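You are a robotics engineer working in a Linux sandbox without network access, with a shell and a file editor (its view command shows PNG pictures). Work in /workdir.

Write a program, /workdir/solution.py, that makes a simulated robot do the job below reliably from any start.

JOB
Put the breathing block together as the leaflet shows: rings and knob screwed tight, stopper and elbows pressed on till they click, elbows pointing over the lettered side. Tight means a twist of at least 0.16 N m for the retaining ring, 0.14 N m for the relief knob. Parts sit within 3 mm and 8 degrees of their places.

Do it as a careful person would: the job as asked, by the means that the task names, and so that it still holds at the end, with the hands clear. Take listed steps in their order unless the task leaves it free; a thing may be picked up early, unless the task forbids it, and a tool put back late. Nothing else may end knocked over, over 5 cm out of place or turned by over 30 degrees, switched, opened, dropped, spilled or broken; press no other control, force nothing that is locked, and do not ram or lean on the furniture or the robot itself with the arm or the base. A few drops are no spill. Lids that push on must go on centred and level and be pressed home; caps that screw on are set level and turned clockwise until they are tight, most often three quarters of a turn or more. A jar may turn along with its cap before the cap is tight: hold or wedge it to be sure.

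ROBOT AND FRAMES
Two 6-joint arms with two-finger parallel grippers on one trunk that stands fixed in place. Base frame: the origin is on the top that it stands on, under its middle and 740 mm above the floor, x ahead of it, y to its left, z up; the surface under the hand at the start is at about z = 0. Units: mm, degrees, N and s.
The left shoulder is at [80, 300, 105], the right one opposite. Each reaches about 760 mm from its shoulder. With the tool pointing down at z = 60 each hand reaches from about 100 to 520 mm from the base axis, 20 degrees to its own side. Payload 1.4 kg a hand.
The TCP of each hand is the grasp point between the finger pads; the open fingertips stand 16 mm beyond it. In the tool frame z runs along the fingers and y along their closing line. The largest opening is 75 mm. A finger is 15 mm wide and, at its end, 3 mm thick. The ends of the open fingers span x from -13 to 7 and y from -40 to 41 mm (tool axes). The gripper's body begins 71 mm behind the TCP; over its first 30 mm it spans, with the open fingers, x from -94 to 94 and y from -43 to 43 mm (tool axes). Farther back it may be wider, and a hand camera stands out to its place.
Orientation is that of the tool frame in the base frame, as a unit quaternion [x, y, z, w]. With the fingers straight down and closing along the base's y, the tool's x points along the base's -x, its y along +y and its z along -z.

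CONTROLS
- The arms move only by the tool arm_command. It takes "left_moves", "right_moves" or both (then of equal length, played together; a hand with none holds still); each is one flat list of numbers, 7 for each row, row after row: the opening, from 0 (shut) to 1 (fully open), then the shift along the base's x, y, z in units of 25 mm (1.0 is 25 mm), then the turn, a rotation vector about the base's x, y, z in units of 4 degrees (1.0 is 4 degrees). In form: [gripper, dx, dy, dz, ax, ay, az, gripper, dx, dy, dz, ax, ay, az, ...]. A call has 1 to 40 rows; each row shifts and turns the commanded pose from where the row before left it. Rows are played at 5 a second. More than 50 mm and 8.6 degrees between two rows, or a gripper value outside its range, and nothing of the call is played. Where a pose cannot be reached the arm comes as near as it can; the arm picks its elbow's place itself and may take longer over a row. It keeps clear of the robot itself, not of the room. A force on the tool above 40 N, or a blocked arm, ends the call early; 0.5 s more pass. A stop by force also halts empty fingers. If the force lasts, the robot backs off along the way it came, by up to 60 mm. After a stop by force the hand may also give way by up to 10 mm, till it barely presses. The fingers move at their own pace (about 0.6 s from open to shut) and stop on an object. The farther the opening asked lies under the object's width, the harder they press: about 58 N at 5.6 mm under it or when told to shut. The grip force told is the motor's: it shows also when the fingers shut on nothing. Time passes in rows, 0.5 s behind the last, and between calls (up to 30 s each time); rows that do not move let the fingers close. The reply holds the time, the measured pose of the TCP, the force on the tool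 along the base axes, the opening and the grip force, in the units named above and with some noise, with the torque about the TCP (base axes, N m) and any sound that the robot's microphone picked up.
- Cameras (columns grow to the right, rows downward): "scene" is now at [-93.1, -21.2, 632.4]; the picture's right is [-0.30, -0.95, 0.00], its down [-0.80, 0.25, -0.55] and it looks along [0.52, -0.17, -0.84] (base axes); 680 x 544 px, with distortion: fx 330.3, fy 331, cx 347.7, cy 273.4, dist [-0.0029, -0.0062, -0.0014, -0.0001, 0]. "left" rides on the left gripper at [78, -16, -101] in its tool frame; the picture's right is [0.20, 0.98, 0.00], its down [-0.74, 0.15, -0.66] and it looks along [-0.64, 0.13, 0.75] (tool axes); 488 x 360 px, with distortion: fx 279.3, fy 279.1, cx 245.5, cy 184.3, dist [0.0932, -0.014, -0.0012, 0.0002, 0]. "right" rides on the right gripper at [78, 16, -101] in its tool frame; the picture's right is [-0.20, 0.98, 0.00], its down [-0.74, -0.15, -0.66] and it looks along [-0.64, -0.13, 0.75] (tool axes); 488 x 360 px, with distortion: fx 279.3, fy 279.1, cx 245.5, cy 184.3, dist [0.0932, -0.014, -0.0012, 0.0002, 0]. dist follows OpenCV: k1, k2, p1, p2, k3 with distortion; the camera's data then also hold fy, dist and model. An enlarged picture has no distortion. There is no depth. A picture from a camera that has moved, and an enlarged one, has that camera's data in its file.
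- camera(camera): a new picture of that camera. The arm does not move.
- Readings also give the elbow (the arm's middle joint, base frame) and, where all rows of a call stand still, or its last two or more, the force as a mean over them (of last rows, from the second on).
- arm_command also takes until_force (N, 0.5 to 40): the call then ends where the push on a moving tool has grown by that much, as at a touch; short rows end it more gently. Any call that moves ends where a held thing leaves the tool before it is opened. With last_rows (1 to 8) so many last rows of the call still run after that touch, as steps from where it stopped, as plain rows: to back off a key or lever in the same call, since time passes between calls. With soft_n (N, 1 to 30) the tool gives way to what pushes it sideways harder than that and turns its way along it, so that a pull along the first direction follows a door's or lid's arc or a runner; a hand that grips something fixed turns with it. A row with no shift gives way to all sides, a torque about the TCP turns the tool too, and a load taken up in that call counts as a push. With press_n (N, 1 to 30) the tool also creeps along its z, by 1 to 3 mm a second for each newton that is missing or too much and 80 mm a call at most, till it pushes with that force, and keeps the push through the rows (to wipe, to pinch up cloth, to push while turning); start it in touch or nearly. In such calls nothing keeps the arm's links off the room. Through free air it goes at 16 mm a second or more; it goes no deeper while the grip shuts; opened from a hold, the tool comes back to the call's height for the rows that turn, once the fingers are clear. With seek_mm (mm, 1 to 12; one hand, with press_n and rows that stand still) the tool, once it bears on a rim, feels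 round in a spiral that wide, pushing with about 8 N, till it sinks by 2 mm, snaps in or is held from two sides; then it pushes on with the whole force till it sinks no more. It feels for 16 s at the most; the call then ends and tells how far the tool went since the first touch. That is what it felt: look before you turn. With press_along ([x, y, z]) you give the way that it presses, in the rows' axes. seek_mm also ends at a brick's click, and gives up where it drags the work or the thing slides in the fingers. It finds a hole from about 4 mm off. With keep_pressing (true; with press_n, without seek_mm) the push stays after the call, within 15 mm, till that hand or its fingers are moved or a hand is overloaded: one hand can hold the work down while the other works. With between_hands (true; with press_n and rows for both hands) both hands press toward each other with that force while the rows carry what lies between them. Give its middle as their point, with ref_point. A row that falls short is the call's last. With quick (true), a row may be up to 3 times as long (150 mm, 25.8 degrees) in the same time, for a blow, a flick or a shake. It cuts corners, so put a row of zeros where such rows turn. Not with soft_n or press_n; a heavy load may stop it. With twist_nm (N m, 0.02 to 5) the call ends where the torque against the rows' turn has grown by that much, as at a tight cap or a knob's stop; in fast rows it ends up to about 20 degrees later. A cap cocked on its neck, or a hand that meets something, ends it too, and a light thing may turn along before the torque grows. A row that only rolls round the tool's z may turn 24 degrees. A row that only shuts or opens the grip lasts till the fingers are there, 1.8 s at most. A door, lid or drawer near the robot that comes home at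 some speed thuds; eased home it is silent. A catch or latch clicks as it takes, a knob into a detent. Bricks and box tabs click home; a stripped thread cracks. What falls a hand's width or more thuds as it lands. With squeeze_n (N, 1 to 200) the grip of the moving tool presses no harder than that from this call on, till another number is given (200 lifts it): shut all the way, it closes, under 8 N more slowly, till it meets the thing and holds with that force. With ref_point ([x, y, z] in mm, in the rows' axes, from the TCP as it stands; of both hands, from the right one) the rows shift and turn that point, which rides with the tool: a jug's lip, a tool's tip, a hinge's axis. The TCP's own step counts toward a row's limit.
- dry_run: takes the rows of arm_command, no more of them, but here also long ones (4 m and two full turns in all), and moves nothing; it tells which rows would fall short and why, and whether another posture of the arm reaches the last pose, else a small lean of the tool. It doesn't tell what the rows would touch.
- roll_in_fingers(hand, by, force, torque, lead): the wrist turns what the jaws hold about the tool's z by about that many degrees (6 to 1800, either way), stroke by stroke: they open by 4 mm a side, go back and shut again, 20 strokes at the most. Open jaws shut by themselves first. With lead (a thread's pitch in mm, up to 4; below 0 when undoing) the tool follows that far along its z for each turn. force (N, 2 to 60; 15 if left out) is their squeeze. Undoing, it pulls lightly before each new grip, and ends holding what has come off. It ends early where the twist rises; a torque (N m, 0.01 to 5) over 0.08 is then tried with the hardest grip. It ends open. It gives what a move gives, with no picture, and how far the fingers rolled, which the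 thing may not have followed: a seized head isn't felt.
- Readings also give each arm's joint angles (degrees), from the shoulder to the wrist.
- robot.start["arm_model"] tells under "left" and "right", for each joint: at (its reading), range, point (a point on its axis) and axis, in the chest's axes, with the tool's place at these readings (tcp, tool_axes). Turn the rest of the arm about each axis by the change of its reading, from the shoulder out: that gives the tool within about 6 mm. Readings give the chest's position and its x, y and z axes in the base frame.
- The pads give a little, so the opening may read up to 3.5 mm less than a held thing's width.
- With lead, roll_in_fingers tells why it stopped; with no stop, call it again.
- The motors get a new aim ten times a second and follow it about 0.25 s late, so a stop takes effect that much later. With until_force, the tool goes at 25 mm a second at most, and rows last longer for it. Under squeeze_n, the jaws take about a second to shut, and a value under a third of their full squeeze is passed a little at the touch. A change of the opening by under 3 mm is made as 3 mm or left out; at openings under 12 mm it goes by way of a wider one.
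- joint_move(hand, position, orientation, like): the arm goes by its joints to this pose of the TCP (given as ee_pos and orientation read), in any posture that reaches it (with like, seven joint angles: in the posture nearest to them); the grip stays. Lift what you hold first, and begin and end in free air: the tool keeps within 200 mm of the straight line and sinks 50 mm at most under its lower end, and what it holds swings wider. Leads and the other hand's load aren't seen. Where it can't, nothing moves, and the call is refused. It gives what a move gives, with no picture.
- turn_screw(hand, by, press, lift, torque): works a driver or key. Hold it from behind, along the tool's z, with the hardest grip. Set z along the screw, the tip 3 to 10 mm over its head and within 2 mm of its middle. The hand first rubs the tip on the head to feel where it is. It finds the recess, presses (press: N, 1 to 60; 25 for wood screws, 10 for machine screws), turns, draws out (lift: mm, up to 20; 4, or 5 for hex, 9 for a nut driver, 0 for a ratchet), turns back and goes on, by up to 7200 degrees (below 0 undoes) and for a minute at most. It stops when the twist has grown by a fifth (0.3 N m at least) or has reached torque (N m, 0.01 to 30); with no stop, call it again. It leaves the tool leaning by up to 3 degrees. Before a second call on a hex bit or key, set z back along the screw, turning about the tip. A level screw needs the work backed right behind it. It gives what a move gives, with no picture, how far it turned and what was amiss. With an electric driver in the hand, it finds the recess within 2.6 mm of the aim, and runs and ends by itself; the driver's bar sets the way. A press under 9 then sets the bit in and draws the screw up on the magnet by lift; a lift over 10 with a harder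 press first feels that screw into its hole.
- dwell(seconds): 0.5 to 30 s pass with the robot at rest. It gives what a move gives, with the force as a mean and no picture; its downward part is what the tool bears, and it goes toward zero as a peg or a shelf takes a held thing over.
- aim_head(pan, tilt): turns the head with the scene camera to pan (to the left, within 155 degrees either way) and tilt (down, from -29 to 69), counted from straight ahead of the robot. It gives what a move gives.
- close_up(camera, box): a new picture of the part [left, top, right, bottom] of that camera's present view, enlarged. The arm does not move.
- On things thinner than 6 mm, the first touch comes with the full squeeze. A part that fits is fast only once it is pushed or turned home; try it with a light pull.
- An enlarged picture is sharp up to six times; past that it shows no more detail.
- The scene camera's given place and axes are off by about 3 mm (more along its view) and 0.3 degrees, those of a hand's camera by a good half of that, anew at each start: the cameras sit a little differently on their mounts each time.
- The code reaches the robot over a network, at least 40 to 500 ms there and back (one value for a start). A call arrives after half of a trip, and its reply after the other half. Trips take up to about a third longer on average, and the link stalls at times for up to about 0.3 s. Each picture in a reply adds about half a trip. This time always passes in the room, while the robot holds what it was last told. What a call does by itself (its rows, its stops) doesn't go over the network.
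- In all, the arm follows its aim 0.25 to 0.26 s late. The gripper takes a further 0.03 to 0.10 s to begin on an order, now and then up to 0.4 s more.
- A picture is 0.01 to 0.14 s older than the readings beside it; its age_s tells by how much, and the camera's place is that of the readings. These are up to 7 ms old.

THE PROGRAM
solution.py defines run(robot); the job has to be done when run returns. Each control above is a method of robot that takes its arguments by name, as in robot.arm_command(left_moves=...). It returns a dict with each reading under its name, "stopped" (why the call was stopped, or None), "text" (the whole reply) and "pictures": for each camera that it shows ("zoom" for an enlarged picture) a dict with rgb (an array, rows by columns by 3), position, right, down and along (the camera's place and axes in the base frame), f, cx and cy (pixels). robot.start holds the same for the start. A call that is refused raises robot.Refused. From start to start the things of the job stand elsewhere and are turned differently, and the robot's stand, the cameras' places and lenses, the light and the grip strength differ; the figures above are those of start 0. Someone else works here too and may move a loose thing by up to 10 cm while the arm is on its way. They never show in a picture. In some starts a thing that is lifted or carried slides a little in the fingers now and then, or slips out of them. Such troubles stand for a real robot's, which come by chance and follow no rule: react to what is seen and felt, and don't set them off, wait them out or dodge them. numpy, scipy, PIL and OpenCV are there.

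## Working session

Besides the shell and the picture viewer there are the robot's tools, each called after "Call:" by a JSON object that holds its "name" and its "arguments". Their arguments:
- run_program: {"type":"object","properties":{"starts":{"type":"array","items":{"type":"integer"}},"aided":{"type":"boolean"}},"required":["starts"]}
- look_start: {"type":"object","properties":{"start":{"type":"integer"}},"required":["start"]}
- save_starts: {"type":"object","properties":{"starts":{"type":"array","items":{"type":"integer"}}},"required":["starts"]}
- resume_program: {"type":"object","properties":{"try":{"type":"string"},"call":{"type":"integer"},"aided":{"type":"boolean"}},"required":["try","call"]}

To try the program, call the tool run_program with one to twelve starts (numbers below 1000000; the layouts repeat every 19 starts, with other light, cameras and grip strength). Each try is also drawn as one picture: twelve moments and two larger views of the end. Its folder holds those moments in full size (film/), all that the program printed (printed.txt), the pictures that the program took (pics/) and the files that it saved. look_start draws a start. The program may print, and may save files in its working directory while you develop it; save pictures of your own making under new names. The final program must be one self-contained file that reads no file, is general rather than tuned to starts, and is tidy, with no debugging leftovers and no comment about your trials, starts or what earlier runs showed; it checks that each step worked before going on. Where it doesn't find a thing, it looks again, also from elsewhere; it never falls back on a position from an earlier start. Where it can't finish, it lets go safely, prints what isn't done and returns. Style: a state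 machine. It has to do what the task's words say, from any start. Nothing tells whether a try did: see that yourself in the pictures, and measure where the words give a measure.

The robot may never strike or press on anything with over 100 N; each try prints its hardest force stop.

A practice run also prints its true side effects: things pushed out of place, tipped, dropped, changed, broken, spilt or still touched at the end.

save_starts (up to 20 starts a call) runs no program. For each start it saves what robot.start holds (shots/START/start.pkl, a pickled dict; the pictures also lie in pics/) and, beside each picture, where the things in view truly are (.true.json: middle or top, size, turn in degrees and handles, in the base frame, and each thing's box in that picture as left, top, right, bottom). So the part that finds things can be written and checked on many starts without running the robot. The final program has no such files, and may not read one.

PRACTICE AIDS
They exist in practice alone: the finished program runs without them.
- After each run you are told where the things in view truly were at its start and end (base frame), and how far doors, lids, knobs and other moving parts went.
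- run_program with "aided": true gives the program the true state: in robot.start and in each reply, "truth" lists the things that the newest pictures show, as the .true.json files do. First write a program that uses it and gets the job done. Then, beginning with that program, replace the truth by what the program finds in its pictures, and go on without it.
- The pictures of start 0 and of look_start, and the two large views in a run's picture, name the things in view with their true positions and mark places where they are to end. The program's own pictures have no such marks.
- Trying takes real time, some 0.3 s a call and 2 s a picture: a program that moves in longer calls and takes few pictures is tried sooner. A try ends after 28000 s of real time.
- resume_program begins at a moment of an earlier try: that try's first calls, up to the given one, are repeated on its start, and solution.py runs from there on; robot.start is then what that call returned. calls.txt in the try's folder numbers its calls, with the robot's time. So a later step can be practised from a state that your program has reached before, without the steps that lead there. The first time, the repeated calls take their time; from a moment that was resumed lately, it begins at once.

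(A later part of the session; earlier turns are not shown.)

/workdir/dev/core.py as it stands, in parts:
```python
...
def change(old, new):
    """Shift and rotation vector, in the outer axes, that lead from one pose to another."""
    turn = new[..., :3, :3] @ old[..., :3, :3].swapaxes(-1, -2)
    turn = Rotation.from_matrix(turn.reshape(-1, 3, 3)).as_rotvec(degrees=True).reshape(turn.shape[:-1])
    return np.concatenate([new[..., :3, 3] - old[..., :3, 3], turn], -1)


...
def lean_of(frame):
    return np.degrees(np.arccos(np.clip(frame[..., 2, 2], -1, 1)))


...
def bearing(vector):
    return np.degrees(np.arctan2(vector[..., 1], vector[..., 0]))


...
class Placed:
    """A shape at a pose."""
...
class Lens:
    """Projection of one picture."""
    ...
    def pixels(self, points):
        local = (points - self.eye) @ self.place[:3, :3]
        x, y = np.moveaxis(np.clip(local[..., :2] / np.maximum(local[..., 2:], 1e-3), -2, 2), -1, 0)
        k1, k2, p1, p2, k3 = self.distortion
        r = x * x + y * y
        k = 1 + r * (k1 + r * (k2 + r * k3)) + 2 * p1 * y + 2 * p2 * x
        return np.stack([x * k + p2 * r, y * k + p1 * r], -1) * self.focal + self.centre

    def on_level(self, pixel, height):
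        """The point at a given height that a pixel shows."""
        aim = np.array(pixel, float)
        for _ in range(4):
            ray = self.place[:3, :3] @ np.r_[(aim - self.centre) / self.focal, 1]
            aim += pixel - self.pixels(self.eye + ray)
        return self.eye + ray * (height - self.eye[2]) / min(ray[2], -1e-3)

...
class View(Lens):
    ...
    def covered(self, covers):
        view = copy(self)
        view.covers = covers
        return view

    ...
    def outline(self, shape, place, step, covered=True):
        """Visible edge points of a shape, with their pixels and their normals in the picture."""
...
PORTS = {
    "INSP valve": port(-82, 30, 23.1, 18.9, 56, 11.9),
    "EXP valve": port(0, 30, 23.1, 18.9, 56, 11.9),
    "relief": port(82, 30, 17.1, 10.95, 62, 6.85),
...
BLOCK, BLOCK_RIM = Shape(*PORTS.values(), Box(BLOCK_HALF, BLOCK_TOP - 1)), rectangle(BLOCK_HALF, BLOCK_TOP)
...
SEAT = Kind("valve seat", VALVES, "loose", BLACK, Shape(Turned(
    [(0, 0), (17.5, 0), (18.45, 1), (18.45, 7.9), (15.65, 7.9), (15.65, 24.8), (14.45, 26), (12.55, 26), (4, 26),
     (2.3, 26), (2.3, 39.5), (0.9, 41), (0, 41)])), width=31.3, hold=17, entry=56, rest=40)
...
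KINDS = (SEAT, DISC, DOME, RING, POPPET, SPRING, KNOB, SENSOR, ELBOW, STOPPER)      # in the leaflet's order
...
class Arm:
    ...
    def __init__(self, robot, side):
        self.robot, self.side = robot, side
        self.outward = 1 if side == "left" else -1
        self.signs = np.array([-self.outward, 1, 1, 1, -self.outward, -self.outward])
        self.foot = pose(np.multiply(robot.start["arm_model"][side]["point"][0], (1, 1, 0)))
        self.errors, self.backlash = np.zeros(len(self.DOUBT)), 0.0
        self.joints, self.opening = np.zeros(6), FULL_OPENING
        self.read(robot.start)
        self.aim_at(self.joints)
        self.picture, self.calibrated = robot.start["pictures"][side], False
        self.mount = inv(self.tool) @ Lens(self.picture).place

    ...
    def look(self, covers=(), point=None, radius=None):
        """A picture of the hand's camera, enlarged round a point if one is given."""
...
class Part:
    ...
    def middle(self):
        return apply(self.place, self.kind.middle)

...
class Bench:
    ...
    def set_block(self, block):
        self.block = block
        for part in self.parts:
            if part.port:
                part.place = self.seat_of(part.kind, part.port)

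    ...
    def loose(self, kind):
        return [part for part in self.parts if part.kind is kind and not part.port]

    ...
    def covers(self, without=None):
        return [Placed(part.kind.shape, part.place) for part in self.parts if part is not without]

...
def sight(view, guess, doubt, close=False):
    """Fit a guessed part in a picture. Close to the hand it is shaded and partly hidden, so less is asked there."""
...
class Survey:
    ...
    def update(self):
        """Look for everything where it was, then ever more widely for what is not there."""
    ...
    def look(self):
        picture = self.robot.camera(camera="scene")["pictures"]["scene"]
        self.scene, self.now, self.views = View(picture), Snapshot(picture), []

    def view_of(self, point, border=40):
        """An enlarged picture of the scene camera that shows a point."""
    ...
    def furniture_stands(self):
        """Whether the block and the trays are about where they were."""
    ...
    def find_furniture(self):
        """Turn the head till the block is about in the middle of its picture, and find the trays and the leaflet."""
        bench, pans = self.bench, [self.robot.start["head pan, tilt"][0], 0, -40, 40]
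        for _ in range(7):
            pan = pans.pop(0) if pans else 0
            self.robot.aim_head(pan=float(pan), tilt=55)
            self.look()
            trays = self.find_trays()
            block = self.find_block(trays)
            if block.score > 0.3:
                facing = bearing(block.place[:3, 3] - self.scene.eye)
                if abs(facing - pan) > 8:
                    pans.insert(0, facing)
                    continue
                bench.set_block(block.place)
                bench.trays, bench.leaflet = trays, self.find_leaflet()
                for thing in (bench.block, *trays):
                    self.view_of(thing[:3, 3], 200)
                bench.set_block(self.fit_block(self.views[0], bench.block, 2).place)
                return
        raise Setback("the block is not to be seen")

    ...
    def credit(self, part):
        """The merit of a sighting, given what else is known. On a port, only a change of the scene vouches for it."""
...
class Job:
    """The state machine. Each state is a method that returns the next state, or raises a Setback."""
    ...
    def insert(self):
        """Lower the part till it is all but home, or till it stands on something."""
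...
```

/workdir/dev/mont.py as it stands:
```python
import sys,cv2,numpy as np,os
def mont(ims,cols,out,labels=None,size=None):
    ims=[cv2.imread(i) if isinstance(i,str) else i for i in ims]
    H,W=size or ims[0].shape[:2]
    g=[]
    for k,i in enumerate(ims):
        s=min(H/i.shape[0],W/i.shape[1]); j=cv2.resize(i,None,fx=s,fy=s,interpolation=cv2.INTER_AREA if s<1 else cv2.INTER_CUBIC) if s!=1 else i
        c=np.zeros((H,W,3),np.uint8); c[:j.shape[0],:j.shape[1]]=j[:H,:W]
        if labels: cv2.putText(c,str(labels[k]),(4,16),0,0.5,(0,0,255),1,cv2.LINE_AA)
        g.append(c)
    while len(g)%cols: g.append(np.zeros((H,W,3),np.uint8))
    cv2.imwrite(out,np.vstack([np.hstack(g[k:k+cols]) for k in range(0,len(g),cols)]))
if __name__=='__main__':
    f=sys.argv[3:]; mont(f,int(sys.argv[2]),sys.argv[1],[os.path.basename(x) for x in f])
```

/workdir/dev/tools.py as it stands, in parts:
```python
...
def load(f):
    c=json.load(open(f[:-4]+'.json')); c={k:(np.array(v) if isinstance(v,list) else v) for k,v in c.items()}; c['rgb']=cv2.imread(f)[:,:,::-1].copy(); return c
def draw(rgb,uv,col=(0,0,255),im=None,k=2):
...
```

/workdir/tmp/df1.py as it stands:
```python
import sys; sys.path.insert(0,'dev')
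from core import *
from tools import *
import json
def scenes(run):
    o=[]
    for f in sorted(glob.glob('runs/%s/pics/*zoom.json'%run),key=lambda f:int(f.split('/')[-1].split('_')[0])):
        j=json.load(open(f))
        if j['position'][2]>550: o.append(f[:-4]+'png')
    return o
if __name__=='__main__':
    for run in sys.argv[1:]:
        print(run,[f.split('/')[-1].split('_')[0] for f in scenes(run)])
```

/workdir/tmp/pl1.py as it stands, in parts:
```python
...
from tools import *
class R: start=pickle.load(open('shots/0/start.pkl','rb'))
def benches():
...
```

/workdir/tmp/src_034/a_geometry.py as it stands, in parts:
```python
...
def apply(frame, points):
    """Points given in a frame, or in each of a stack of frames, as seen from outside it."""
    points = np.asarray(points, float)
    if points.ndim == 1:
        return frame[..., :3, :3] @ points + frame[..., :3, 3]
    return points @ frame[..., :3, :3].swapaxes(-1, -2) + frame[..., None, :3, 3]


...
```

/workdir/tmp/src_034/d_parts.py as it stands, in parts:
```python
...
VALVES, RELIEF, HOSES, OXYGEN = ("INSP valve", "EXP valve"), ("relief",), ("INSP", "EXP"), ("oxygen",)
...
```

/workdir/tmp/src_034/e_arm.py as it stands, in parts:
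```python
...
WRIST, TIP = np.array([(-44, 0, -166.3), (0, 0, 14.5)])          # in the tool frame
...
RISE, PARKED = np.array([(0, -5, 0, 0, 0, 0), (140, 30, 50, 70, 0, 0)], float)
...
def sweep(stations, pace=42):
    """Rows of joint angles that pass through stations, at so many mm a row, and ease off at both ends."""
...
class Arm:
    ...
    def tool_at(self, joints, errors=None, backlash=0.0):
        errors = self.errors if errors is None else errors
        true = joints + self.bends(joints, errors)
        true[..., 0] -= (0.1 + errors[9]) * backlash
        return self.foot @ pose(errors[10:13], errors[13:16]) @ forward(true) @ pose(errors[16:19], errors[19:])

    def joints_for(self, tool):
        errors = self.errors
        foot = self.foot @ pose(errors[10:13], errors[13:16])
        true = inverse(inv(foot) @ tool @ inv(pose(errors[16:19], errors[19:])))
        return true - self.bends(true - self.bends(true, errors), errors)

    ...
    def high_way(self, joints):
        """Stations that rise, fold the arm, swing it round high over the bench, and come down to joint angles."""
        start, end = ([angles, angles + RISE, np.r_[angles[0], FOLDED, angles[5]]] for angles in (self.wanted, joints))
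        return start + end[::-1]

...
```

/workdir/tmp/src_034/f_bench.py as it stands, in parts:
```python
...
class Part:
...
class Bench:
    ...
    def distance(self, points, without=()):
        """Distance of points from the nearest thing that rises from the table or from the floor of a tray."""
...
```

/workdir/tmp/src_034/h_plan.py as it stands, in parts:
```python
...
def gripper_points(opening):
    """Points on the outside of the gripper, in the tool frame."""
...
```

View /workdir/tmp/m.png

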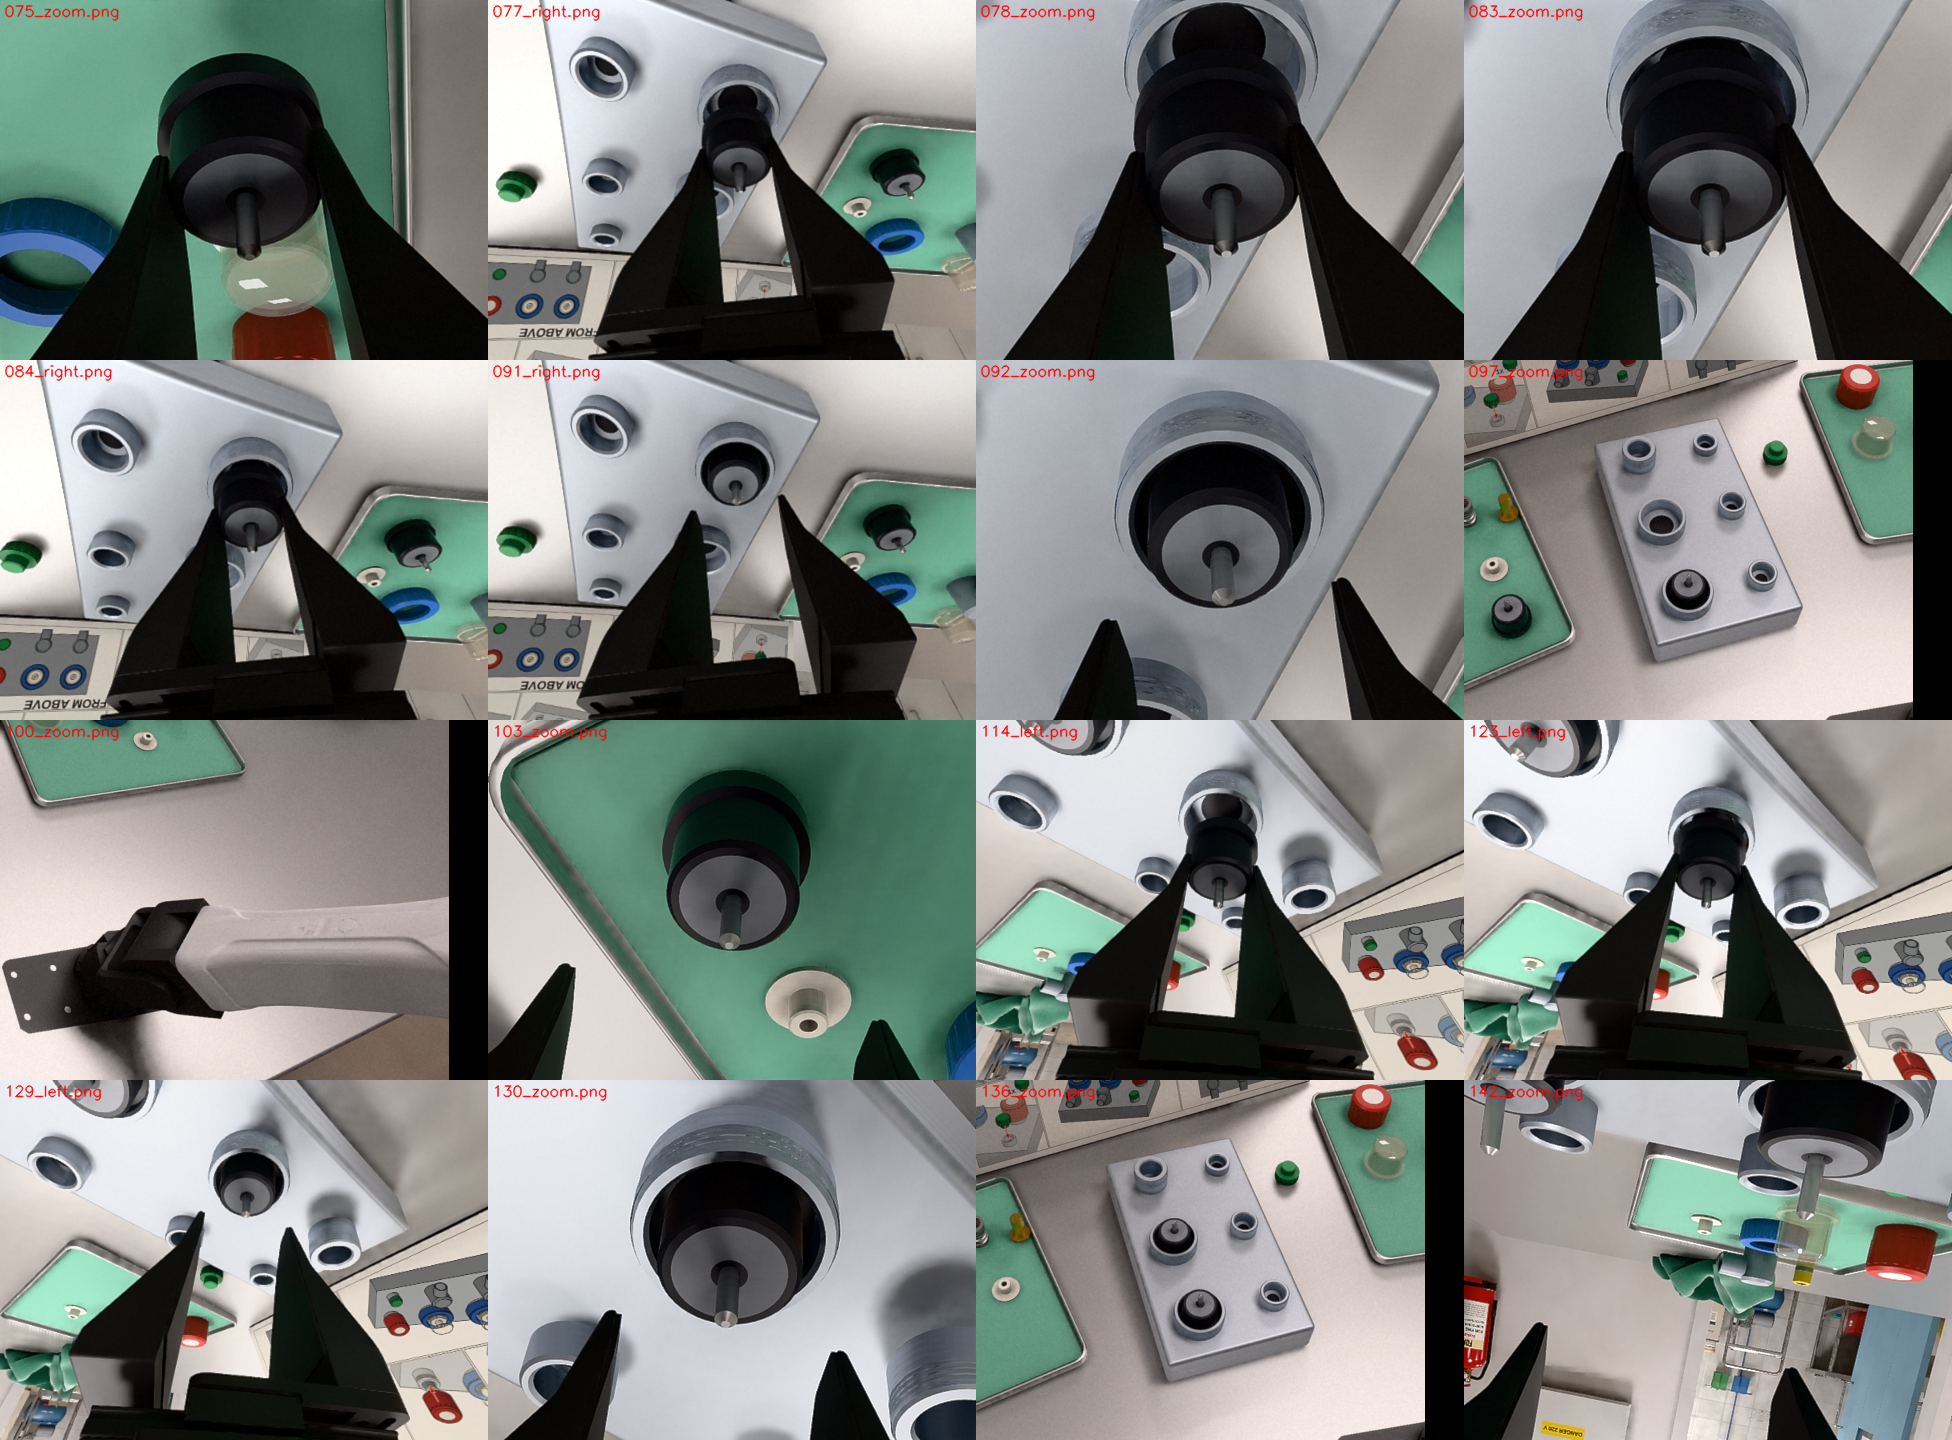

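```bash
cd /workdir; cat dev/tools.py | head -80; cat tmp/v1.py; cat dev/dbg.py; ls runs/034_start134/pics/*.png | sed -n 1,30p | xargs -n1 basename | tr '\n' ' '
```

```text
import json, cv2, numpy as np, glob, pickle, time, sys, os
from mont import mont
np.set_printoptions(precision=2,suppress=True,linewidth=220)
def load(f):
    c=json.load(open(f[:-4]+'.json')); c={k:(np.array(v) if isinstance(v,list) else v) for k,v in c.items()}; c['rgb']=cv2.imread(f)[:,:,::-1].copy(); return c
def draw(rgb,uv,col=(0,0,255),im=None,k=2):
    if im is None: im=cv2.resize(rgb[:,:,::-1],None,fx=k,fy=k,interpolation=cv2.INTER_CUBIC)
    for u,v in uv:
        x,y=int(round((u+.5)*k-.5)),int(round((v+.5)*k-.5))
        if 0<=x<im.shape[1] and 0<=y<im.shape[0]:
            if k>1: cv2.circle(im,(x,y),1,col,-1)
            else: im[y,x]=col
    return im
import sys; sys.path.insert(0,'dev'); sys.path.insert(0,'tmp')
from rp import *
def scene_crop(run,i,p,k=3,size=(488,360)):
    G=groups(run); vs=[View(load(f)) for f in G[i]]; v=min(vs,key=lambda v:abs(v.pixels(np.array(p,float))/v.size-.5).max())
    im=cv2.resize(v.picture['rgb'][...,::-1],None,fx=k,fy=k,interpolation=cv2.INTER_CUBIC); x,y=v.pixels(np.array(p,float))*k
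    return cv2.getRectSubPix(im,size,(float(x),float(y)))
if __name__=='__main__':
    run=sys.argv[1]; p=eval(sys.argv[2]); ims=[scene_crop(run,int(i),p) for i in sys.argv[3].split(',')]+[cv2.resize(cv2.imread('runs/%s/ov/%03d.jpg'%(run,int(n))),(488,360)) for n in sys.argv[4:]]
    ims+=[0*ims[0]]*(-len(ims)%3); cv2.imwrite('tmp/m.png',np.vstack([np.hstack(ims[k:k+3]) for k in range(0,len(ims),3)]))
from core import *
import core, pickle, time, traceback, os, resource
from tools import draw, mont
np.set_printoptions(precision=2,suppress=True,linewidth=200)
N=[0]; BEN=[]; J=[None]; T0=time.time(); ST=['']
def fmt(x):
    if isinstance(x,np.ndarray): return '['+' '.join('%.1f'%v for v in x.ravel())+']'
    return '%.2f'%x if isinstance(x,(float,np.floating)) else str(x)
def note(*a): open('notes.txt','a').write(' '.join(map(fmt,a))+'\n')
def shot(view,shape,place,label,extra=None):
    os.makedirs('ov',exist_ok=True); N[0]+=1
    im=draw(view.picture['rgb'],view.outline(shape,place,1.5)[1],k=1); cv2.putText(im,'%d %s'%(N[0],label),(4,350),0,.5,(0,0,255)); cv2.imwrite('ov/%03d.jpg'%N[0],im)
    pic=dict(view.picture); pic['rgb']=cv2.imencode('.jpg',pic['rgb'],[1,97])[1]
    pickle.dump((pic,view.place,view.covers,place,label,extra),open('ov/%03d.pkl'%N[0],'wb')); return '#%d'%N[0]
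_sight=core.sight; LAST=[]
def sight2(view,guess,*a,**k):
    p=_sight(view,guess,*a,**k)
    if guess.port: note('  mounted',guess.kind.name,p.merit,change(guess.place,p.place))
    if ST[0] not in ('survey','search'): LAST.append((view,guess.place,p))
    return p
core.sight=sight2
_loc=View.locate; LB=[]
def loc(self,shape,guess,*a,**k):
    f=_loc(self,shape,guess,*a,**k)
    if getattr(shape,'pieces',[0])[0] is BLOCK: LB[:]=[(self,guess,f,shape)]
    return f
View.locate=loc
def after(cls,name,post,pre=None):
    f=getattr(cls,name)
    def g(self,*a,**k):
        if pre: pre(self,*a,**k)
        r=None
        try: r=f(self,*a,**k); return r
        finally:
            try: post and post(self,r,*a,**k)
            except Exception: note('dbg error',traceback.format_exc())
    setattr(cls,name,g)
CALLS=[0]
for st in State:
    n=st.name.lower()
    if hasattr(Job,n):
        def pre(self,n=n): ST[0]=n; J[0]=self; note(n.upper(),'call',CALLS[0],'t',max(a.reply['t'] for a in self.arms),'real',int(time.time()-T0),'cpu',int(time.process_time()),'mb',resource.getrusage(0).ru_maxrss//1024)
        after(Job,n,None,pre)
def p_part(self,r,*a):
    v,g,p=LAST[0]; note('  part',p.merit,change(g,p.place),shot(v,p.kind.shape,p.place,p.kind.name+' part',g)); LAST.clear()
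after(Job,'see_part',p_part,lambda s,*a:LAST.clear())
after(Survey,'reconsider',lambda s,r,v,h,*a:note('  recon',r.kind.name,h.merit,r.merit,r.middle,r.lean,shot(v,r.kind.shape,r.place,r.kind.name+' recon')))
def p_held(self,r):
    if not LAST: return
    v,g,p=LAST[0]; H=v.covers[0].place@self.held; note('  held',' '.join('%.2f'%x[2].merit for x in LAST),change(g,H),'w',self.arm.width,shot(v,p.kind.shape,H,p.kind.name+' held',g)); LAST.clear()
after(Job,'see_held',p_held,lambda s:LAST.clear())
def p_block(self,r,**k):
    v,g,f,sh=LB[0]; P=PORTS[self.plan.port].place@along(Z,55); note('  block',f.score,change(g@P,f.place@P),'foot',self.foot() if self.held is not None else '',shot(v,sh,f.place,'block',(g,sh)))
after(Job,'see_block',p_block)
def p_check(self,r):
    if not LAST: return
    v,g,p=LAST[0]; note('  check',p.kind.name,p.merit,change(g,p.place),shot(v,p.kind.shape,p.place,p.kind.name+' check',g)); LAST.clear()
after(Job,'check',p_check,lambda s:LAST.clear())
def p_play(self,r,aims,**k):
    j=J[0]
    for l in self.reply['text'].split('\n'):
        if 'short' in l or 'reach' in l: note('>> TEXT',l[:300])
    if ST[0] in ('insert','screw','press','align','unscrew') and j.held is not None: note('   ',j.foot(),'F',self.force,'M',self.moment[2],'spin',int(j.spin),'w',self.width,r or '',self.reply.get('heard') or '')
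    elif ST[0] in ('grasp','set_down') or r or self.reply.get('heard') or norm(change(self.goal,self.tool)[:3])>4: note('    miss',change(self.goal,self.tool)[:3],'z',apply(self.tool,TIP)[2],'F',self.force,'w',self.width,r or '',self.reply.get('heard') or '')
after(Arm,'play',p_play)
after(Arm,'calibrate',lambda s,r,x:note('  cal',s.side,r,s.errors if len(x)>3 else ''))
def p_update(self,r):
    b=self.bench; BEN.append((b.block,b.trays,b.leaflet,[(KINDS.index(p.kind),p.place,p.merit,p.port) for p in b.parts])); pickle.dump(BEN,open('bench.pkl','wb'))
    if b.block is not None: note('  block',b.block[:2,3],yaw_of(b.block),len(b.trays),b.leaflet is not None,'views',len(self.views),'weak',[(p.kind.name,round(p.merit,2),round(p.lean),p.port) for p in b.parts if p.merit<.78 or p.lean],'lack',[k.name for k in b.lacking()])
after(Survey,'update',p_update)
def p_plan(self,r,*a):
    if r and r.arm: note('  PLAN',r.part.kind.name,r.arm.side,'cost',r.cost,'at',r.part.middle,'turn',r.turn,'tilt',r.tilt,r.port,'lean',r.part.lean,*(('PINCH',r.opening) if r.opening else ()),*((r.stand.middle,r.stand.lean) if r.stand is not None else ()))
after(Job,'best_plan',p_plan)
class Count:
    def __init__(s,r): s._r=r
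    def __getattr__(s,n):
        a=getattr(s._r,n)
        if n in ('arm_command','camera','close_up','aim_head','dwell','joint_move'): CALLS[0]+=1
        return a
def run(robot):
    try: core.run(Count(robot))
    except Exception: note(traceback.format_exc()); raise SystemExit(1)
core.print=lambda *a:note('>>',*a)
000_left.png 000_right.png 000_scene.png 007_scene.png 009_scene.png 010_zoom.png 012_zoom.png 013_zoom.png 017_left.png 018_left.png 020_left.png 023_left.png 026_left.png 028_left.png 031_left.png 036_scene.png 037_zoom.png 038_zoom.png 039_zoom.png 043_right.png 044_right.png 047_right.png 049_right.png 051_right.png 054_right.png 056_right.png 060_scene.png 061_zoom.png 062_zoom.png 063_zoom.png 
```

```bash
cd /workdir; cat > tmp/r134.py <<'E'
import sys; sys.path.insert(0,'dev'); sys.path.insert(0,'tmp')
from core import *
from tools import *
D='runs/034_start134/pics/'
class Fake:
    start=pickle.load(open('shots/0/start.pkl','rb'))
    def use(s,scene,zooms): s.scene=load(D+'%03d_scene.png'%scene); s.zooms=[load(D+'%03d_zoom.png'%z) for z in zooms]
    def camera(s,camera): return {'pictures':{'scene':s.scene}}
    def aim_head(s,**k): pass
    def close_up(s,camera,box):
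        L=Lens(s.scene); p=L.on_level(((box[0]+box[2])/2,(box[1]+box[3])/2),0)
        z=min(s.zooms,key=lambda z:norm(Lens(z).pixels(p)-Lens(z).size/2))
        return {'pictures':{'zoom':z}}
R=Fake(); j=Job(R); b=j.bench; S=j.surveyor
def show(): print([(p.kind.name,round(p.merit,2),round(S.credit(p),2),p.middle.round(),round(lean_of(p.place)),p.port) for p in b.parts if p.kind is SEAT])
if __name__=='__main__':
    R.use(9,(10,12,13)); R.start['head pan, tilt']=[bearing(R.scene['along']),55]; S.update(); show()
    pickle.dump((b.block,b.trays,b.leaflet,[(KINDS.index(p.kind),p.place,p.merit,p.port) for p in b.parts]),open('tmp/b134.pkl','wb'))
    p=min(b.loose(SEAT),key=lambda p:p.middle[1]); p.port='INSP valve'; b.set_block(b.block)
    R.use(96,(97,98,99,100)); S.update(); show()
    p=b.loose(SEAT)[0]; p.port='EXP valve'; b.set_block(b.block)
    R.use(135,(136,137,138)); S.look(); S.furniture_stands()
    ims=[]
    for p in b.parts:
        if p.port:
            v=S.view_of(p.middle).covered([Placed(BLOCK,b.block),*b.covers(p)]); s=sight(v,p,(2,2,.3,.3,.3)); print(p.port,s.merit,change(p.place,s.place),sight(v,p,(2,2,.3,.3,.3),True).merit)
            ims.append(v.outline(SEAT.shape,s.place,1.5)[1])
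    S.update(); show()
    print([(round(p.merit,2),round(S.credit(p),2),p.middle.round(),round(lean_of(p.place))) for p in S.hints if S.credit(p)>.5])
    v=S.views[0]; im=draw(v.picture['rgb'],np.vstack(ims),k=4); im2=draw(v.picture['rgb'],np.vstack([v.outline(SEAT.shape,p.place,1.5)[1] for p in b.parts if p.kind is SEAT]),k=4)
    cv2.imwrite('tmp/m.png',np.hstack([i[700:1750,950:1600] for i in (draw(v.picture['rgb'],[],k=4),im,im2)]))
E
python3 tmp/r134.py
```

```text
[('valve seat', 0.95, np.float64(0.95), array([ 299., -339.,   29.]), 0, None), ('valve seat', 0.84, np.float64(0.84), array([229.,  69.,  29.]), 0, None)]
[('valve seat', 0.69, 0.99, array([190., -89.,  76.]), 179, None), ('valve seat', 0.8, np.float64(0.8), array([229.,  69.,  29.]), 0, None)]
EXP valve 0.6393060134494529 [-0.29 -0.97  0.04  0.05 -0.06  0.  ] 0.7013336817423503
[('valve seat', 0.7, 1.0, array([268., -80.,  76.]), 176, None), ('valve seat', 0.7, 1.0, array([190., -89.,  76.]), 179, None)]
[(0.77, np.float64(0.77), array([329., 291.,  27.]), 1), (0.77, 0.77, array([291., -85.,  61.]), 0), (0.75, np.float64(0.75), array([274., 239.,  27.]), 0), (0.61, np.float64(0.61), array([ 375., -338.,   27.]), 0), (0.69, 0.99, array([203., -93.,  73.]), 2), (0.77, np.float64(0.77), array([329., 291.,  27.]), 1), (0.77, 0.77, array([291., -85.,  61.]), 0), (0.75, np.float64(0.75), array([274., 239.,  27.]), 0), (0.61, np.float64(0.61), array([ 375., -338.,   27.]), 0), (0.69, 0.99, array([203., -93.,  73.]), 2), (0.77, np.float64(0.77), array([329., 291.,  27.]), 1), (0.77, 0.77, array([291., -85.,  61.]), 0), (0.75, np.float64(0.75), array([274., 239.,  27.]), 0), (0.61, np.float64(0.61), array([ 375., -338.,   27.]), 0), (0.69, 0.99, array([203., -93.,  73.]), 2), (0.77, np.float64(0.77), array([329.,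 291.,  27.]), 1), (0.77, 0.77, array([291., -85.,  61.]), 0), (0.75, np.float64(0.75), array([274., 239.,  27.]), 0), (0.61, np.float64(0.61), array([ 375., -338.,   27.]), 0), (0.69, 0.99, array([203., -93.,  73.]), 2), (0.77, np.float64(0.77), array([329., 291.,  27.]), 1), (0.77, 0.77, array([291., -85.,  61.]), 0), (0.75, np.float64(0.75), array([274., 239.,  27.]), 0), (0.71, np.float64(0.71), array([ 375., -338.,   27.]), 0), (0.69, 0.99, array([203., -93.,  73.]), 2), (0.77, np.float64(0.77), array([329., 291.,  27.]), 1), (0.77, 0.77, array([291., -85.,  61.]), 0), (0.75, np.float64(0.75), array([274., 239.,  27.]), 0), (0.71, np.float64(0.71), array([ 375., -338.,   27.]), 0), (0.7, 1.0, array([190., -89.,  76.]), 179), (0.77, np.float64(0.77), array([329., 291.,  27.]), 1), (0.77, 0.77, array([291., -85.,  61.]), 0), (0.75, np.float64(0.75), array([274., 239.,  27.]), 0), (0.71, np.float64(0.71), array([ 375., -338.,   27.]), 0), (0.7, 1.0, array([190., -89.,  76.]), 179), (0.77, np.float64(0.77), array([329., 291.,  27.]), 1), (0.77, 0.77, array([291., -85.,  61.]), 0), (0.75, np.float64(0.75), array([274., 239.,  27.]), 0), (0.71, np.float64(0.71), array([ 375., -338.,   27.]), 0), (0.7, 1.0, array([268., -80.,  76.]), 176), (0.7, 1.0, array([190., -89.,  76.]), 179), (0.77, np.float64(0.77), array([329., 291.,  27.]), 1), (0.75, np.float64(0.75), array([274., 239.,  27.]), 0), (0.71, np.float64(0.71), array([ 375., -338.,   27.]), 0), (0.7, 1.0, array([268., -80.,  76.]), 176), (0.7, 1.0, array([190., -89.,  76.]), 179), (0.77, np.float64(0.77), array([329., 291.,  27.]), 1), (0.75, np.float64(0.75), array([274., 239.,  27.]), 0), (0.71, np.float64(0.71), array([ 375., -338.,   27.]), 0), (0.7, 1.0, array([268., -80.,  76.]), 176), (0.7, 1.0, array([190., -89.,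  76.]), 179), (0.77, np.float64(0.77), array([329., 291.,  27.]), 1), (0.75, np.float64(0.75), array([274., 239.,  27.]), 0), (0.71, np.float64(0.71), array([ 375., -338.,   27.]), 0)]
```

View /workdir/tmp/m.png

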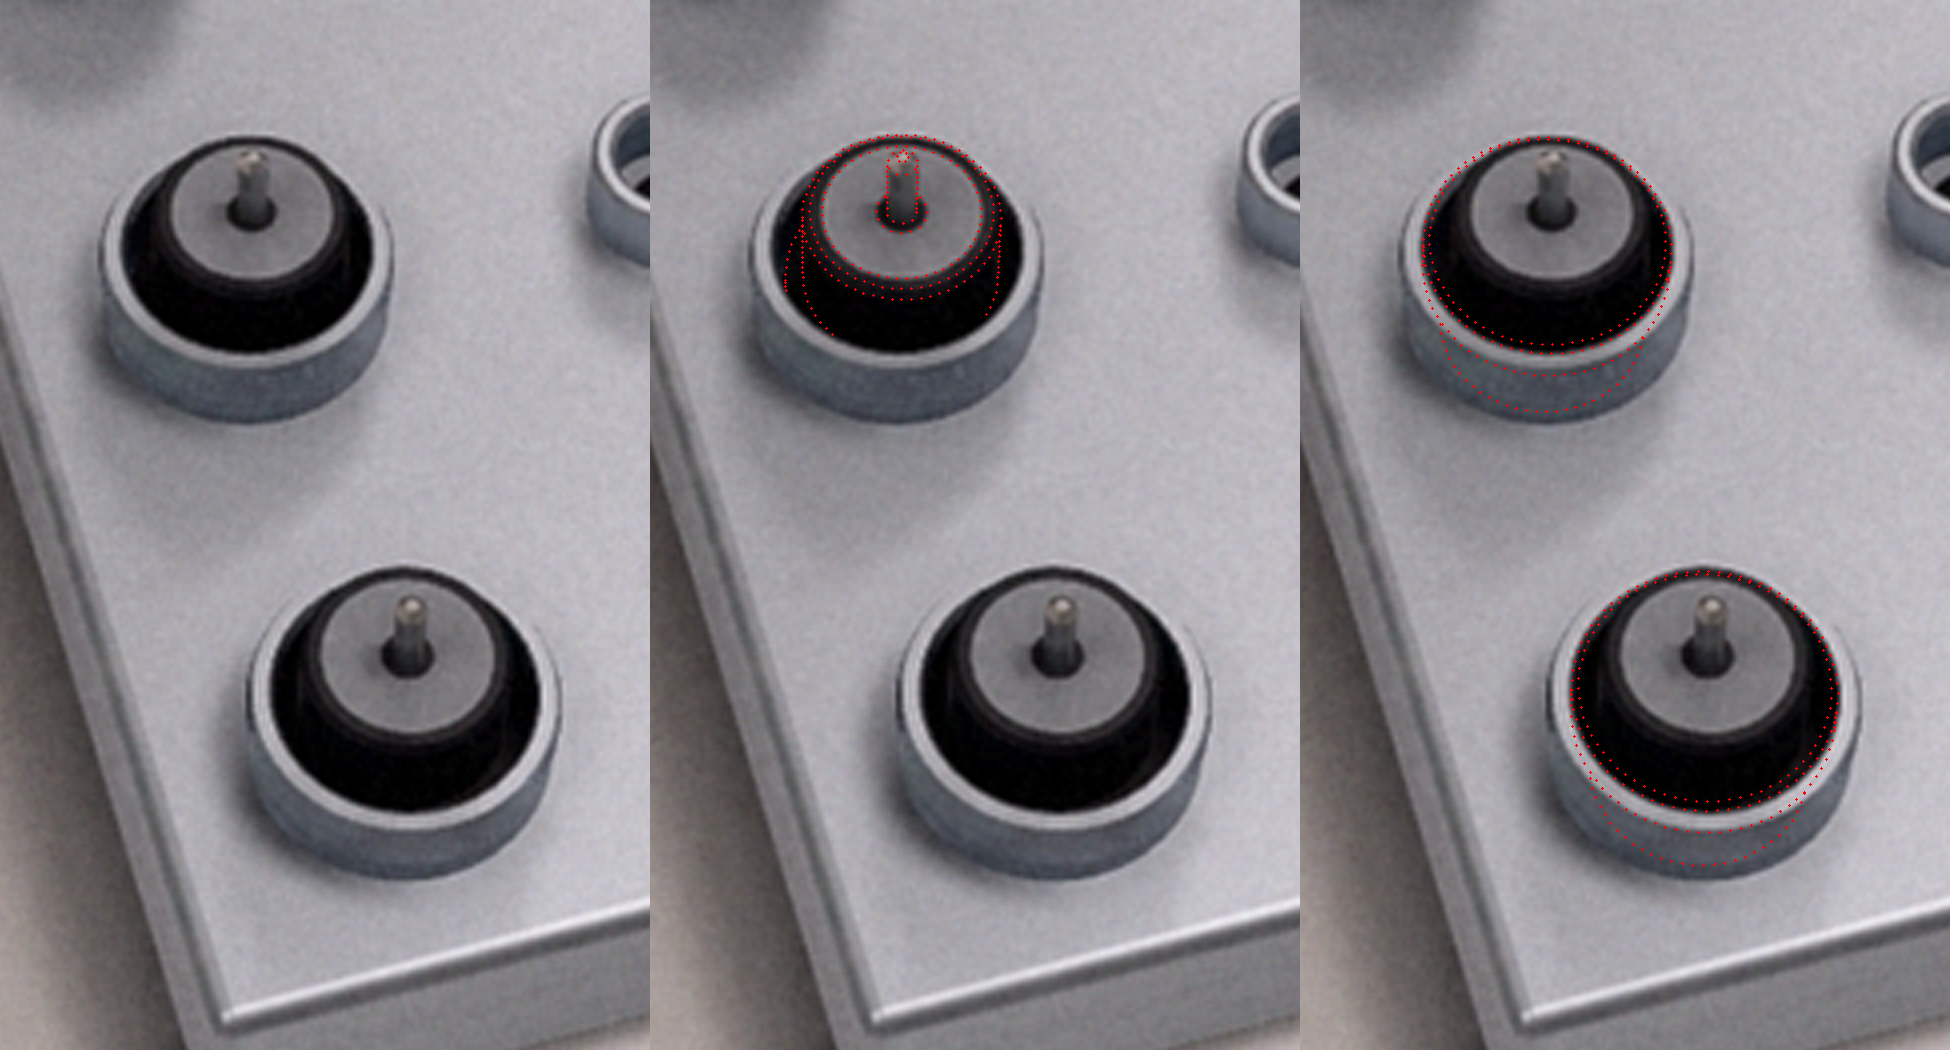

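```bash
cd /workdir; cat > tmp/r134b.py <<'E'
from r134 import *
b.block,b.trays,b.leaflet,ps=pickle.load(open('tmp/b134.pkl','rb')); b.parts=[Part(KINDS[k],P,m,port) for k,P,m,port in ps]
for p,q in zip(b.loose(SEAT),VALVES): p.port=q
b.set_block(b.block)
a=j.arms[0]; pic=load(D+'142_zoom.png'); tool=Lens(pic).place@inv(a.mount); q=a.joints_for(tool); print(q,apply(tool,TIP),Lens(pic).eye,lean_of(tool))
a.wanted=q; path=sweep(a.high_way(PARKED),20)
for r in path[:14]:
    T=a.tool_at(r); P=apply(T,gripper_points(60)); d=b.distance(P); print(r.round(),apply(T,TIP).round(),round(d.min()),gripper_points(60)[d.argmin()])
E
cd tmp; cd ..; PYTHONPATH=tmp python3 tmp/r134b.py; cd runs/034_start134/pics;  python3 /workdir/dev/mont.py /workdir/tmp/m.png 3 143_zoom.png 149_scene.png 150_zoom.png 156_zoom.png 159_zoom.png 166_zoom.png; cat /workdir/tmp/rp.py
```

```text
"""Replay the surveys of a logged run offline; the whole picture is a mosaic of the zoom pictures."""
import sys; sys.path.insert(0,'dev'); sys.path.insert(0,'tmp')
from pl1 import *
from df1 import scenes
def K(l): return np.array([[l.focal[0],0,l.centre[0]],[0,l.focal[1],l.centre[1]],[0,0,1]])@l.place[:3,:3].T
num=lambda f:int(f.split('/')[-1].split('_')[0])
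def groups(run):
    G=[]; last=-9
    for f in scenes(run):
        if num(f)-last>3: G.append([])
        G[-1].append(f); last=num(f)
    return G
def mosaic(run,fs):
    base=load([f for f in sorted(glob.glob('runs/%s/pics/*scene.png'%run),key=num) if num(f)<num(fs[0])][-1]); im=base['rgb'].copy()
    for f in fs[::-1]:
        z=load(f); H=K(Lens(base))@inv(K(Lens(z))); sz=tuple(Lens(base).size)
        w=cv2.warpPerspective(cv2.GaussianBlur(z['rgb'],(0,0),1.3),H,sz); m=cv2.warpPerspective(np.full(z['rgb'].shape[:2],255,np.uint8),H,sz)==255
        im[m]=w[m]
    base['rgb']=np.clip(im+np.random.normal(0,2.5,im.shape),0,255).astype(np.uint8); return base
class Off(Survey):
    def look(self): m=mosaic(self.run,self.fs); self.scene=View(m); self.now=Snapshot(m); self.all=[View(load(f)) for f in self.fs]; self.views=self.all[:3]
    def view_of(self,p,border=40): return min(self.all,key=lambda v:abs(v.pixels(p)/v.size-.5).max())
    def furniture_stands(self): return True
def desc(p): return '%s %.2f %s L%d'%(p.kind.name.split()[1],p.merit,p.middle.round().astype(int).tolist(),lean_of(p.place))
if __name__=='__main__':
  ims=[]
  for a in sys.argv[1:]:
    run,i0,*ii=a.split(':'); G=groups(run); BEN=pickle.load(open('runs/%s/bench.pkl'%run,'rb'))
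    for i in map(int,ii):
        j=Job(R); b=j.bench; b.block,b.trays,b.leaflet,ps=BEN[i-1]; b.block=BEN[i][0]; b.parts=[Part(KINDS[k],P,m,port) for k,P,m,port in [q for q in BEN[i][3] if q[3]]+[q for q in ps if not q[3]]]
        kind=b.open_steps()[0][0]; s=Off(None,b); s.run=run; s.before[kind]=Snapshot(mosaic(run,G[int(i0)])); s.fs=G[i]
        st=s.strays
        def strays(k):
            t=time.process_time(); r=st(k)
            if k is kind: print('   strays %.0fs'%(time.process_time()-t),[desc(p)+' c%.2f'%s.credit(p) for p in r])
            return r
        s.strays=strays; t0=time.process_time(); s.update()
        print(run,i,num(G[i][0]),'%.0fs'%(time.process_time()-t0),[desc(p) for p in b.loose(kind)],'old',[desc(Part(KINDS[k],P,m)) for k,P,m,port in BEN[i][3] if KINDS[k] is kind and not port],flush=True)
        for p in b.loose(kind):
            if np.median(s.stir(kind,p.points))>4 or p.merit<.78:
                v=s.view_of(p.middle); x,y=(v.pixels(p.middle)*3).astype(int); im=draw(v.picture['rgb'],v.outline(kind.shape,p.place,2)[1],k=3)
                im=cv2.getRectSubPix(im,(300,300),(float(x),float(y))); cv2.putText(im,'%s:%d %.2f'%(run[-2:],i,p.merit),(3,15),0,.5,(0,0,255)); ims.append(im)
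  ims+=[0*ims[0]]*(-len(ims)%5); cv2.imwrite('tmp/m.png',np.vstack([np.hstack(ims[k:k+5]) for k in range(0,len(ims),5)]))Traceback (most recent call last):
  File "/workdir/tmp/r134b.py", line 1, in <module>
    from r134 import *
  File "/workdir/tmp/r134.py", line 2, in <module>
    from core import *
  File "/workdir/dev/core.py", line 14, in <module>
    import cv2
ModuleNotFoundError: No module named 'cv2'
```

View /workdir/tmp/m.png

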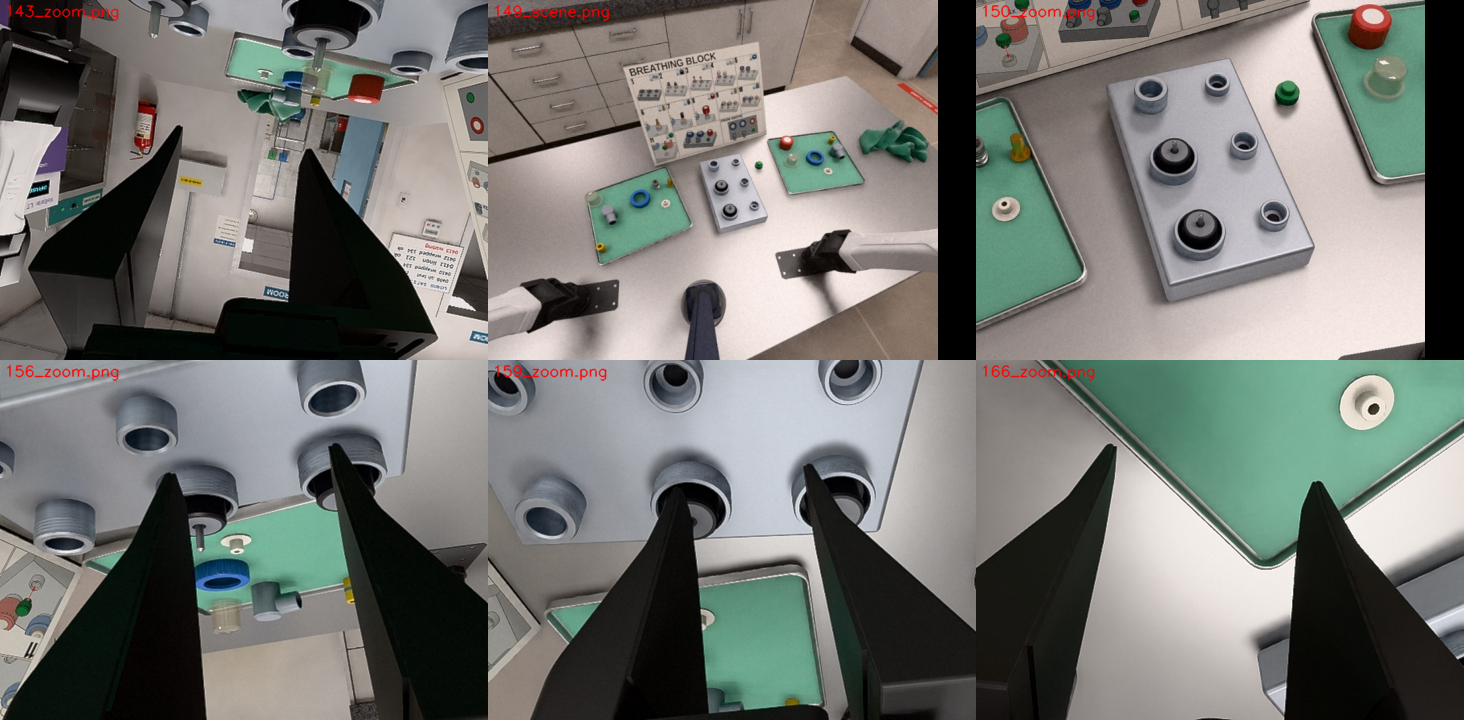

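```bash
cd /workdir; sed -i '1i import sys; sys.path.insert(0,"tmp")' tmp/r134b.py; python3 tmp/r134b.py; python3 - <<'E'
import sys; sys.path.insert(0,'dev')
from tools import *
fs=sorted(glob.glob('runs/034_start134/pics/*scene.png'),key=lambda f:int(f.split('/')[-1].split('_')[0]))[7:]
mont([cv2.imread(f)[120:420,130:680] for f in fs],4,'tmp/m.png',[f.split('/')[-1] for f in fs],size=(240,440))
E
```

```text
[-50.94  -1.49 120.8    5.19  34.54  19.46] [256.45 -85.64 136.12] [238.   52.1 121.3] 117.81606751384057
[-51.  -2. 121.   5.  35.  19.] [256. -85. 143.] 56 [ 7.1  33.   12.55]
[-51.  -4. 121.   5.  35.  19.] [255. -84. 156.] 70 [  7.1  -33.    12.55]
[-51.  -7. 120.   7.  33.  19.] [255. -79. 171.] 84 [  7.1  -33.    12.55]
[-51.  -7. 117.  16.  29.  19.] [260. -64. 170.] 84 [  7.1  -33.    12.55]
[-51.  -8. 114.  24.  24.  19.] [263. -47. 171.] 85 [  7.1  -33.    12.55]
[-51.  -9. 111.  32.  20.  19.] [264. -26. 172.] 86 [  7.1  -33.    12.55]
[-51. -10. 108.  40.  16.  19.] [264.  -6. 175.] 89 [  7.1  -33.    12.55]
[-51. -10. 105.  46.  12.  19.] [262.  14. 178.] 97 [ -3.55 -33.    15.48]
[-51. -11. 103.  52.   9.  19.] [260.  34. 183.] 107 [  94.  -28. -101.]
[-51. -11. 101.  58.   5.  19.] [257.  53. 188.] 102 [  94.  -28. -101.]
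[-51. -12.  99.  63.   3.  19.] [253.  73. 193.] 107 [  94.  -28. -101.]
[-50. -12.  97.  68.   0.  19.] [251.  91. 199.] 94 [  94.  -28. -101.]
[-46. -12.  97.  68.   0.  19.] [266. 106. 199.] 94 [  94.  -28. -101.]
[-42. -12.  97.  68.   0.  19.] [279. 121. 198.] 94 [  94.  -28. -101.]
```

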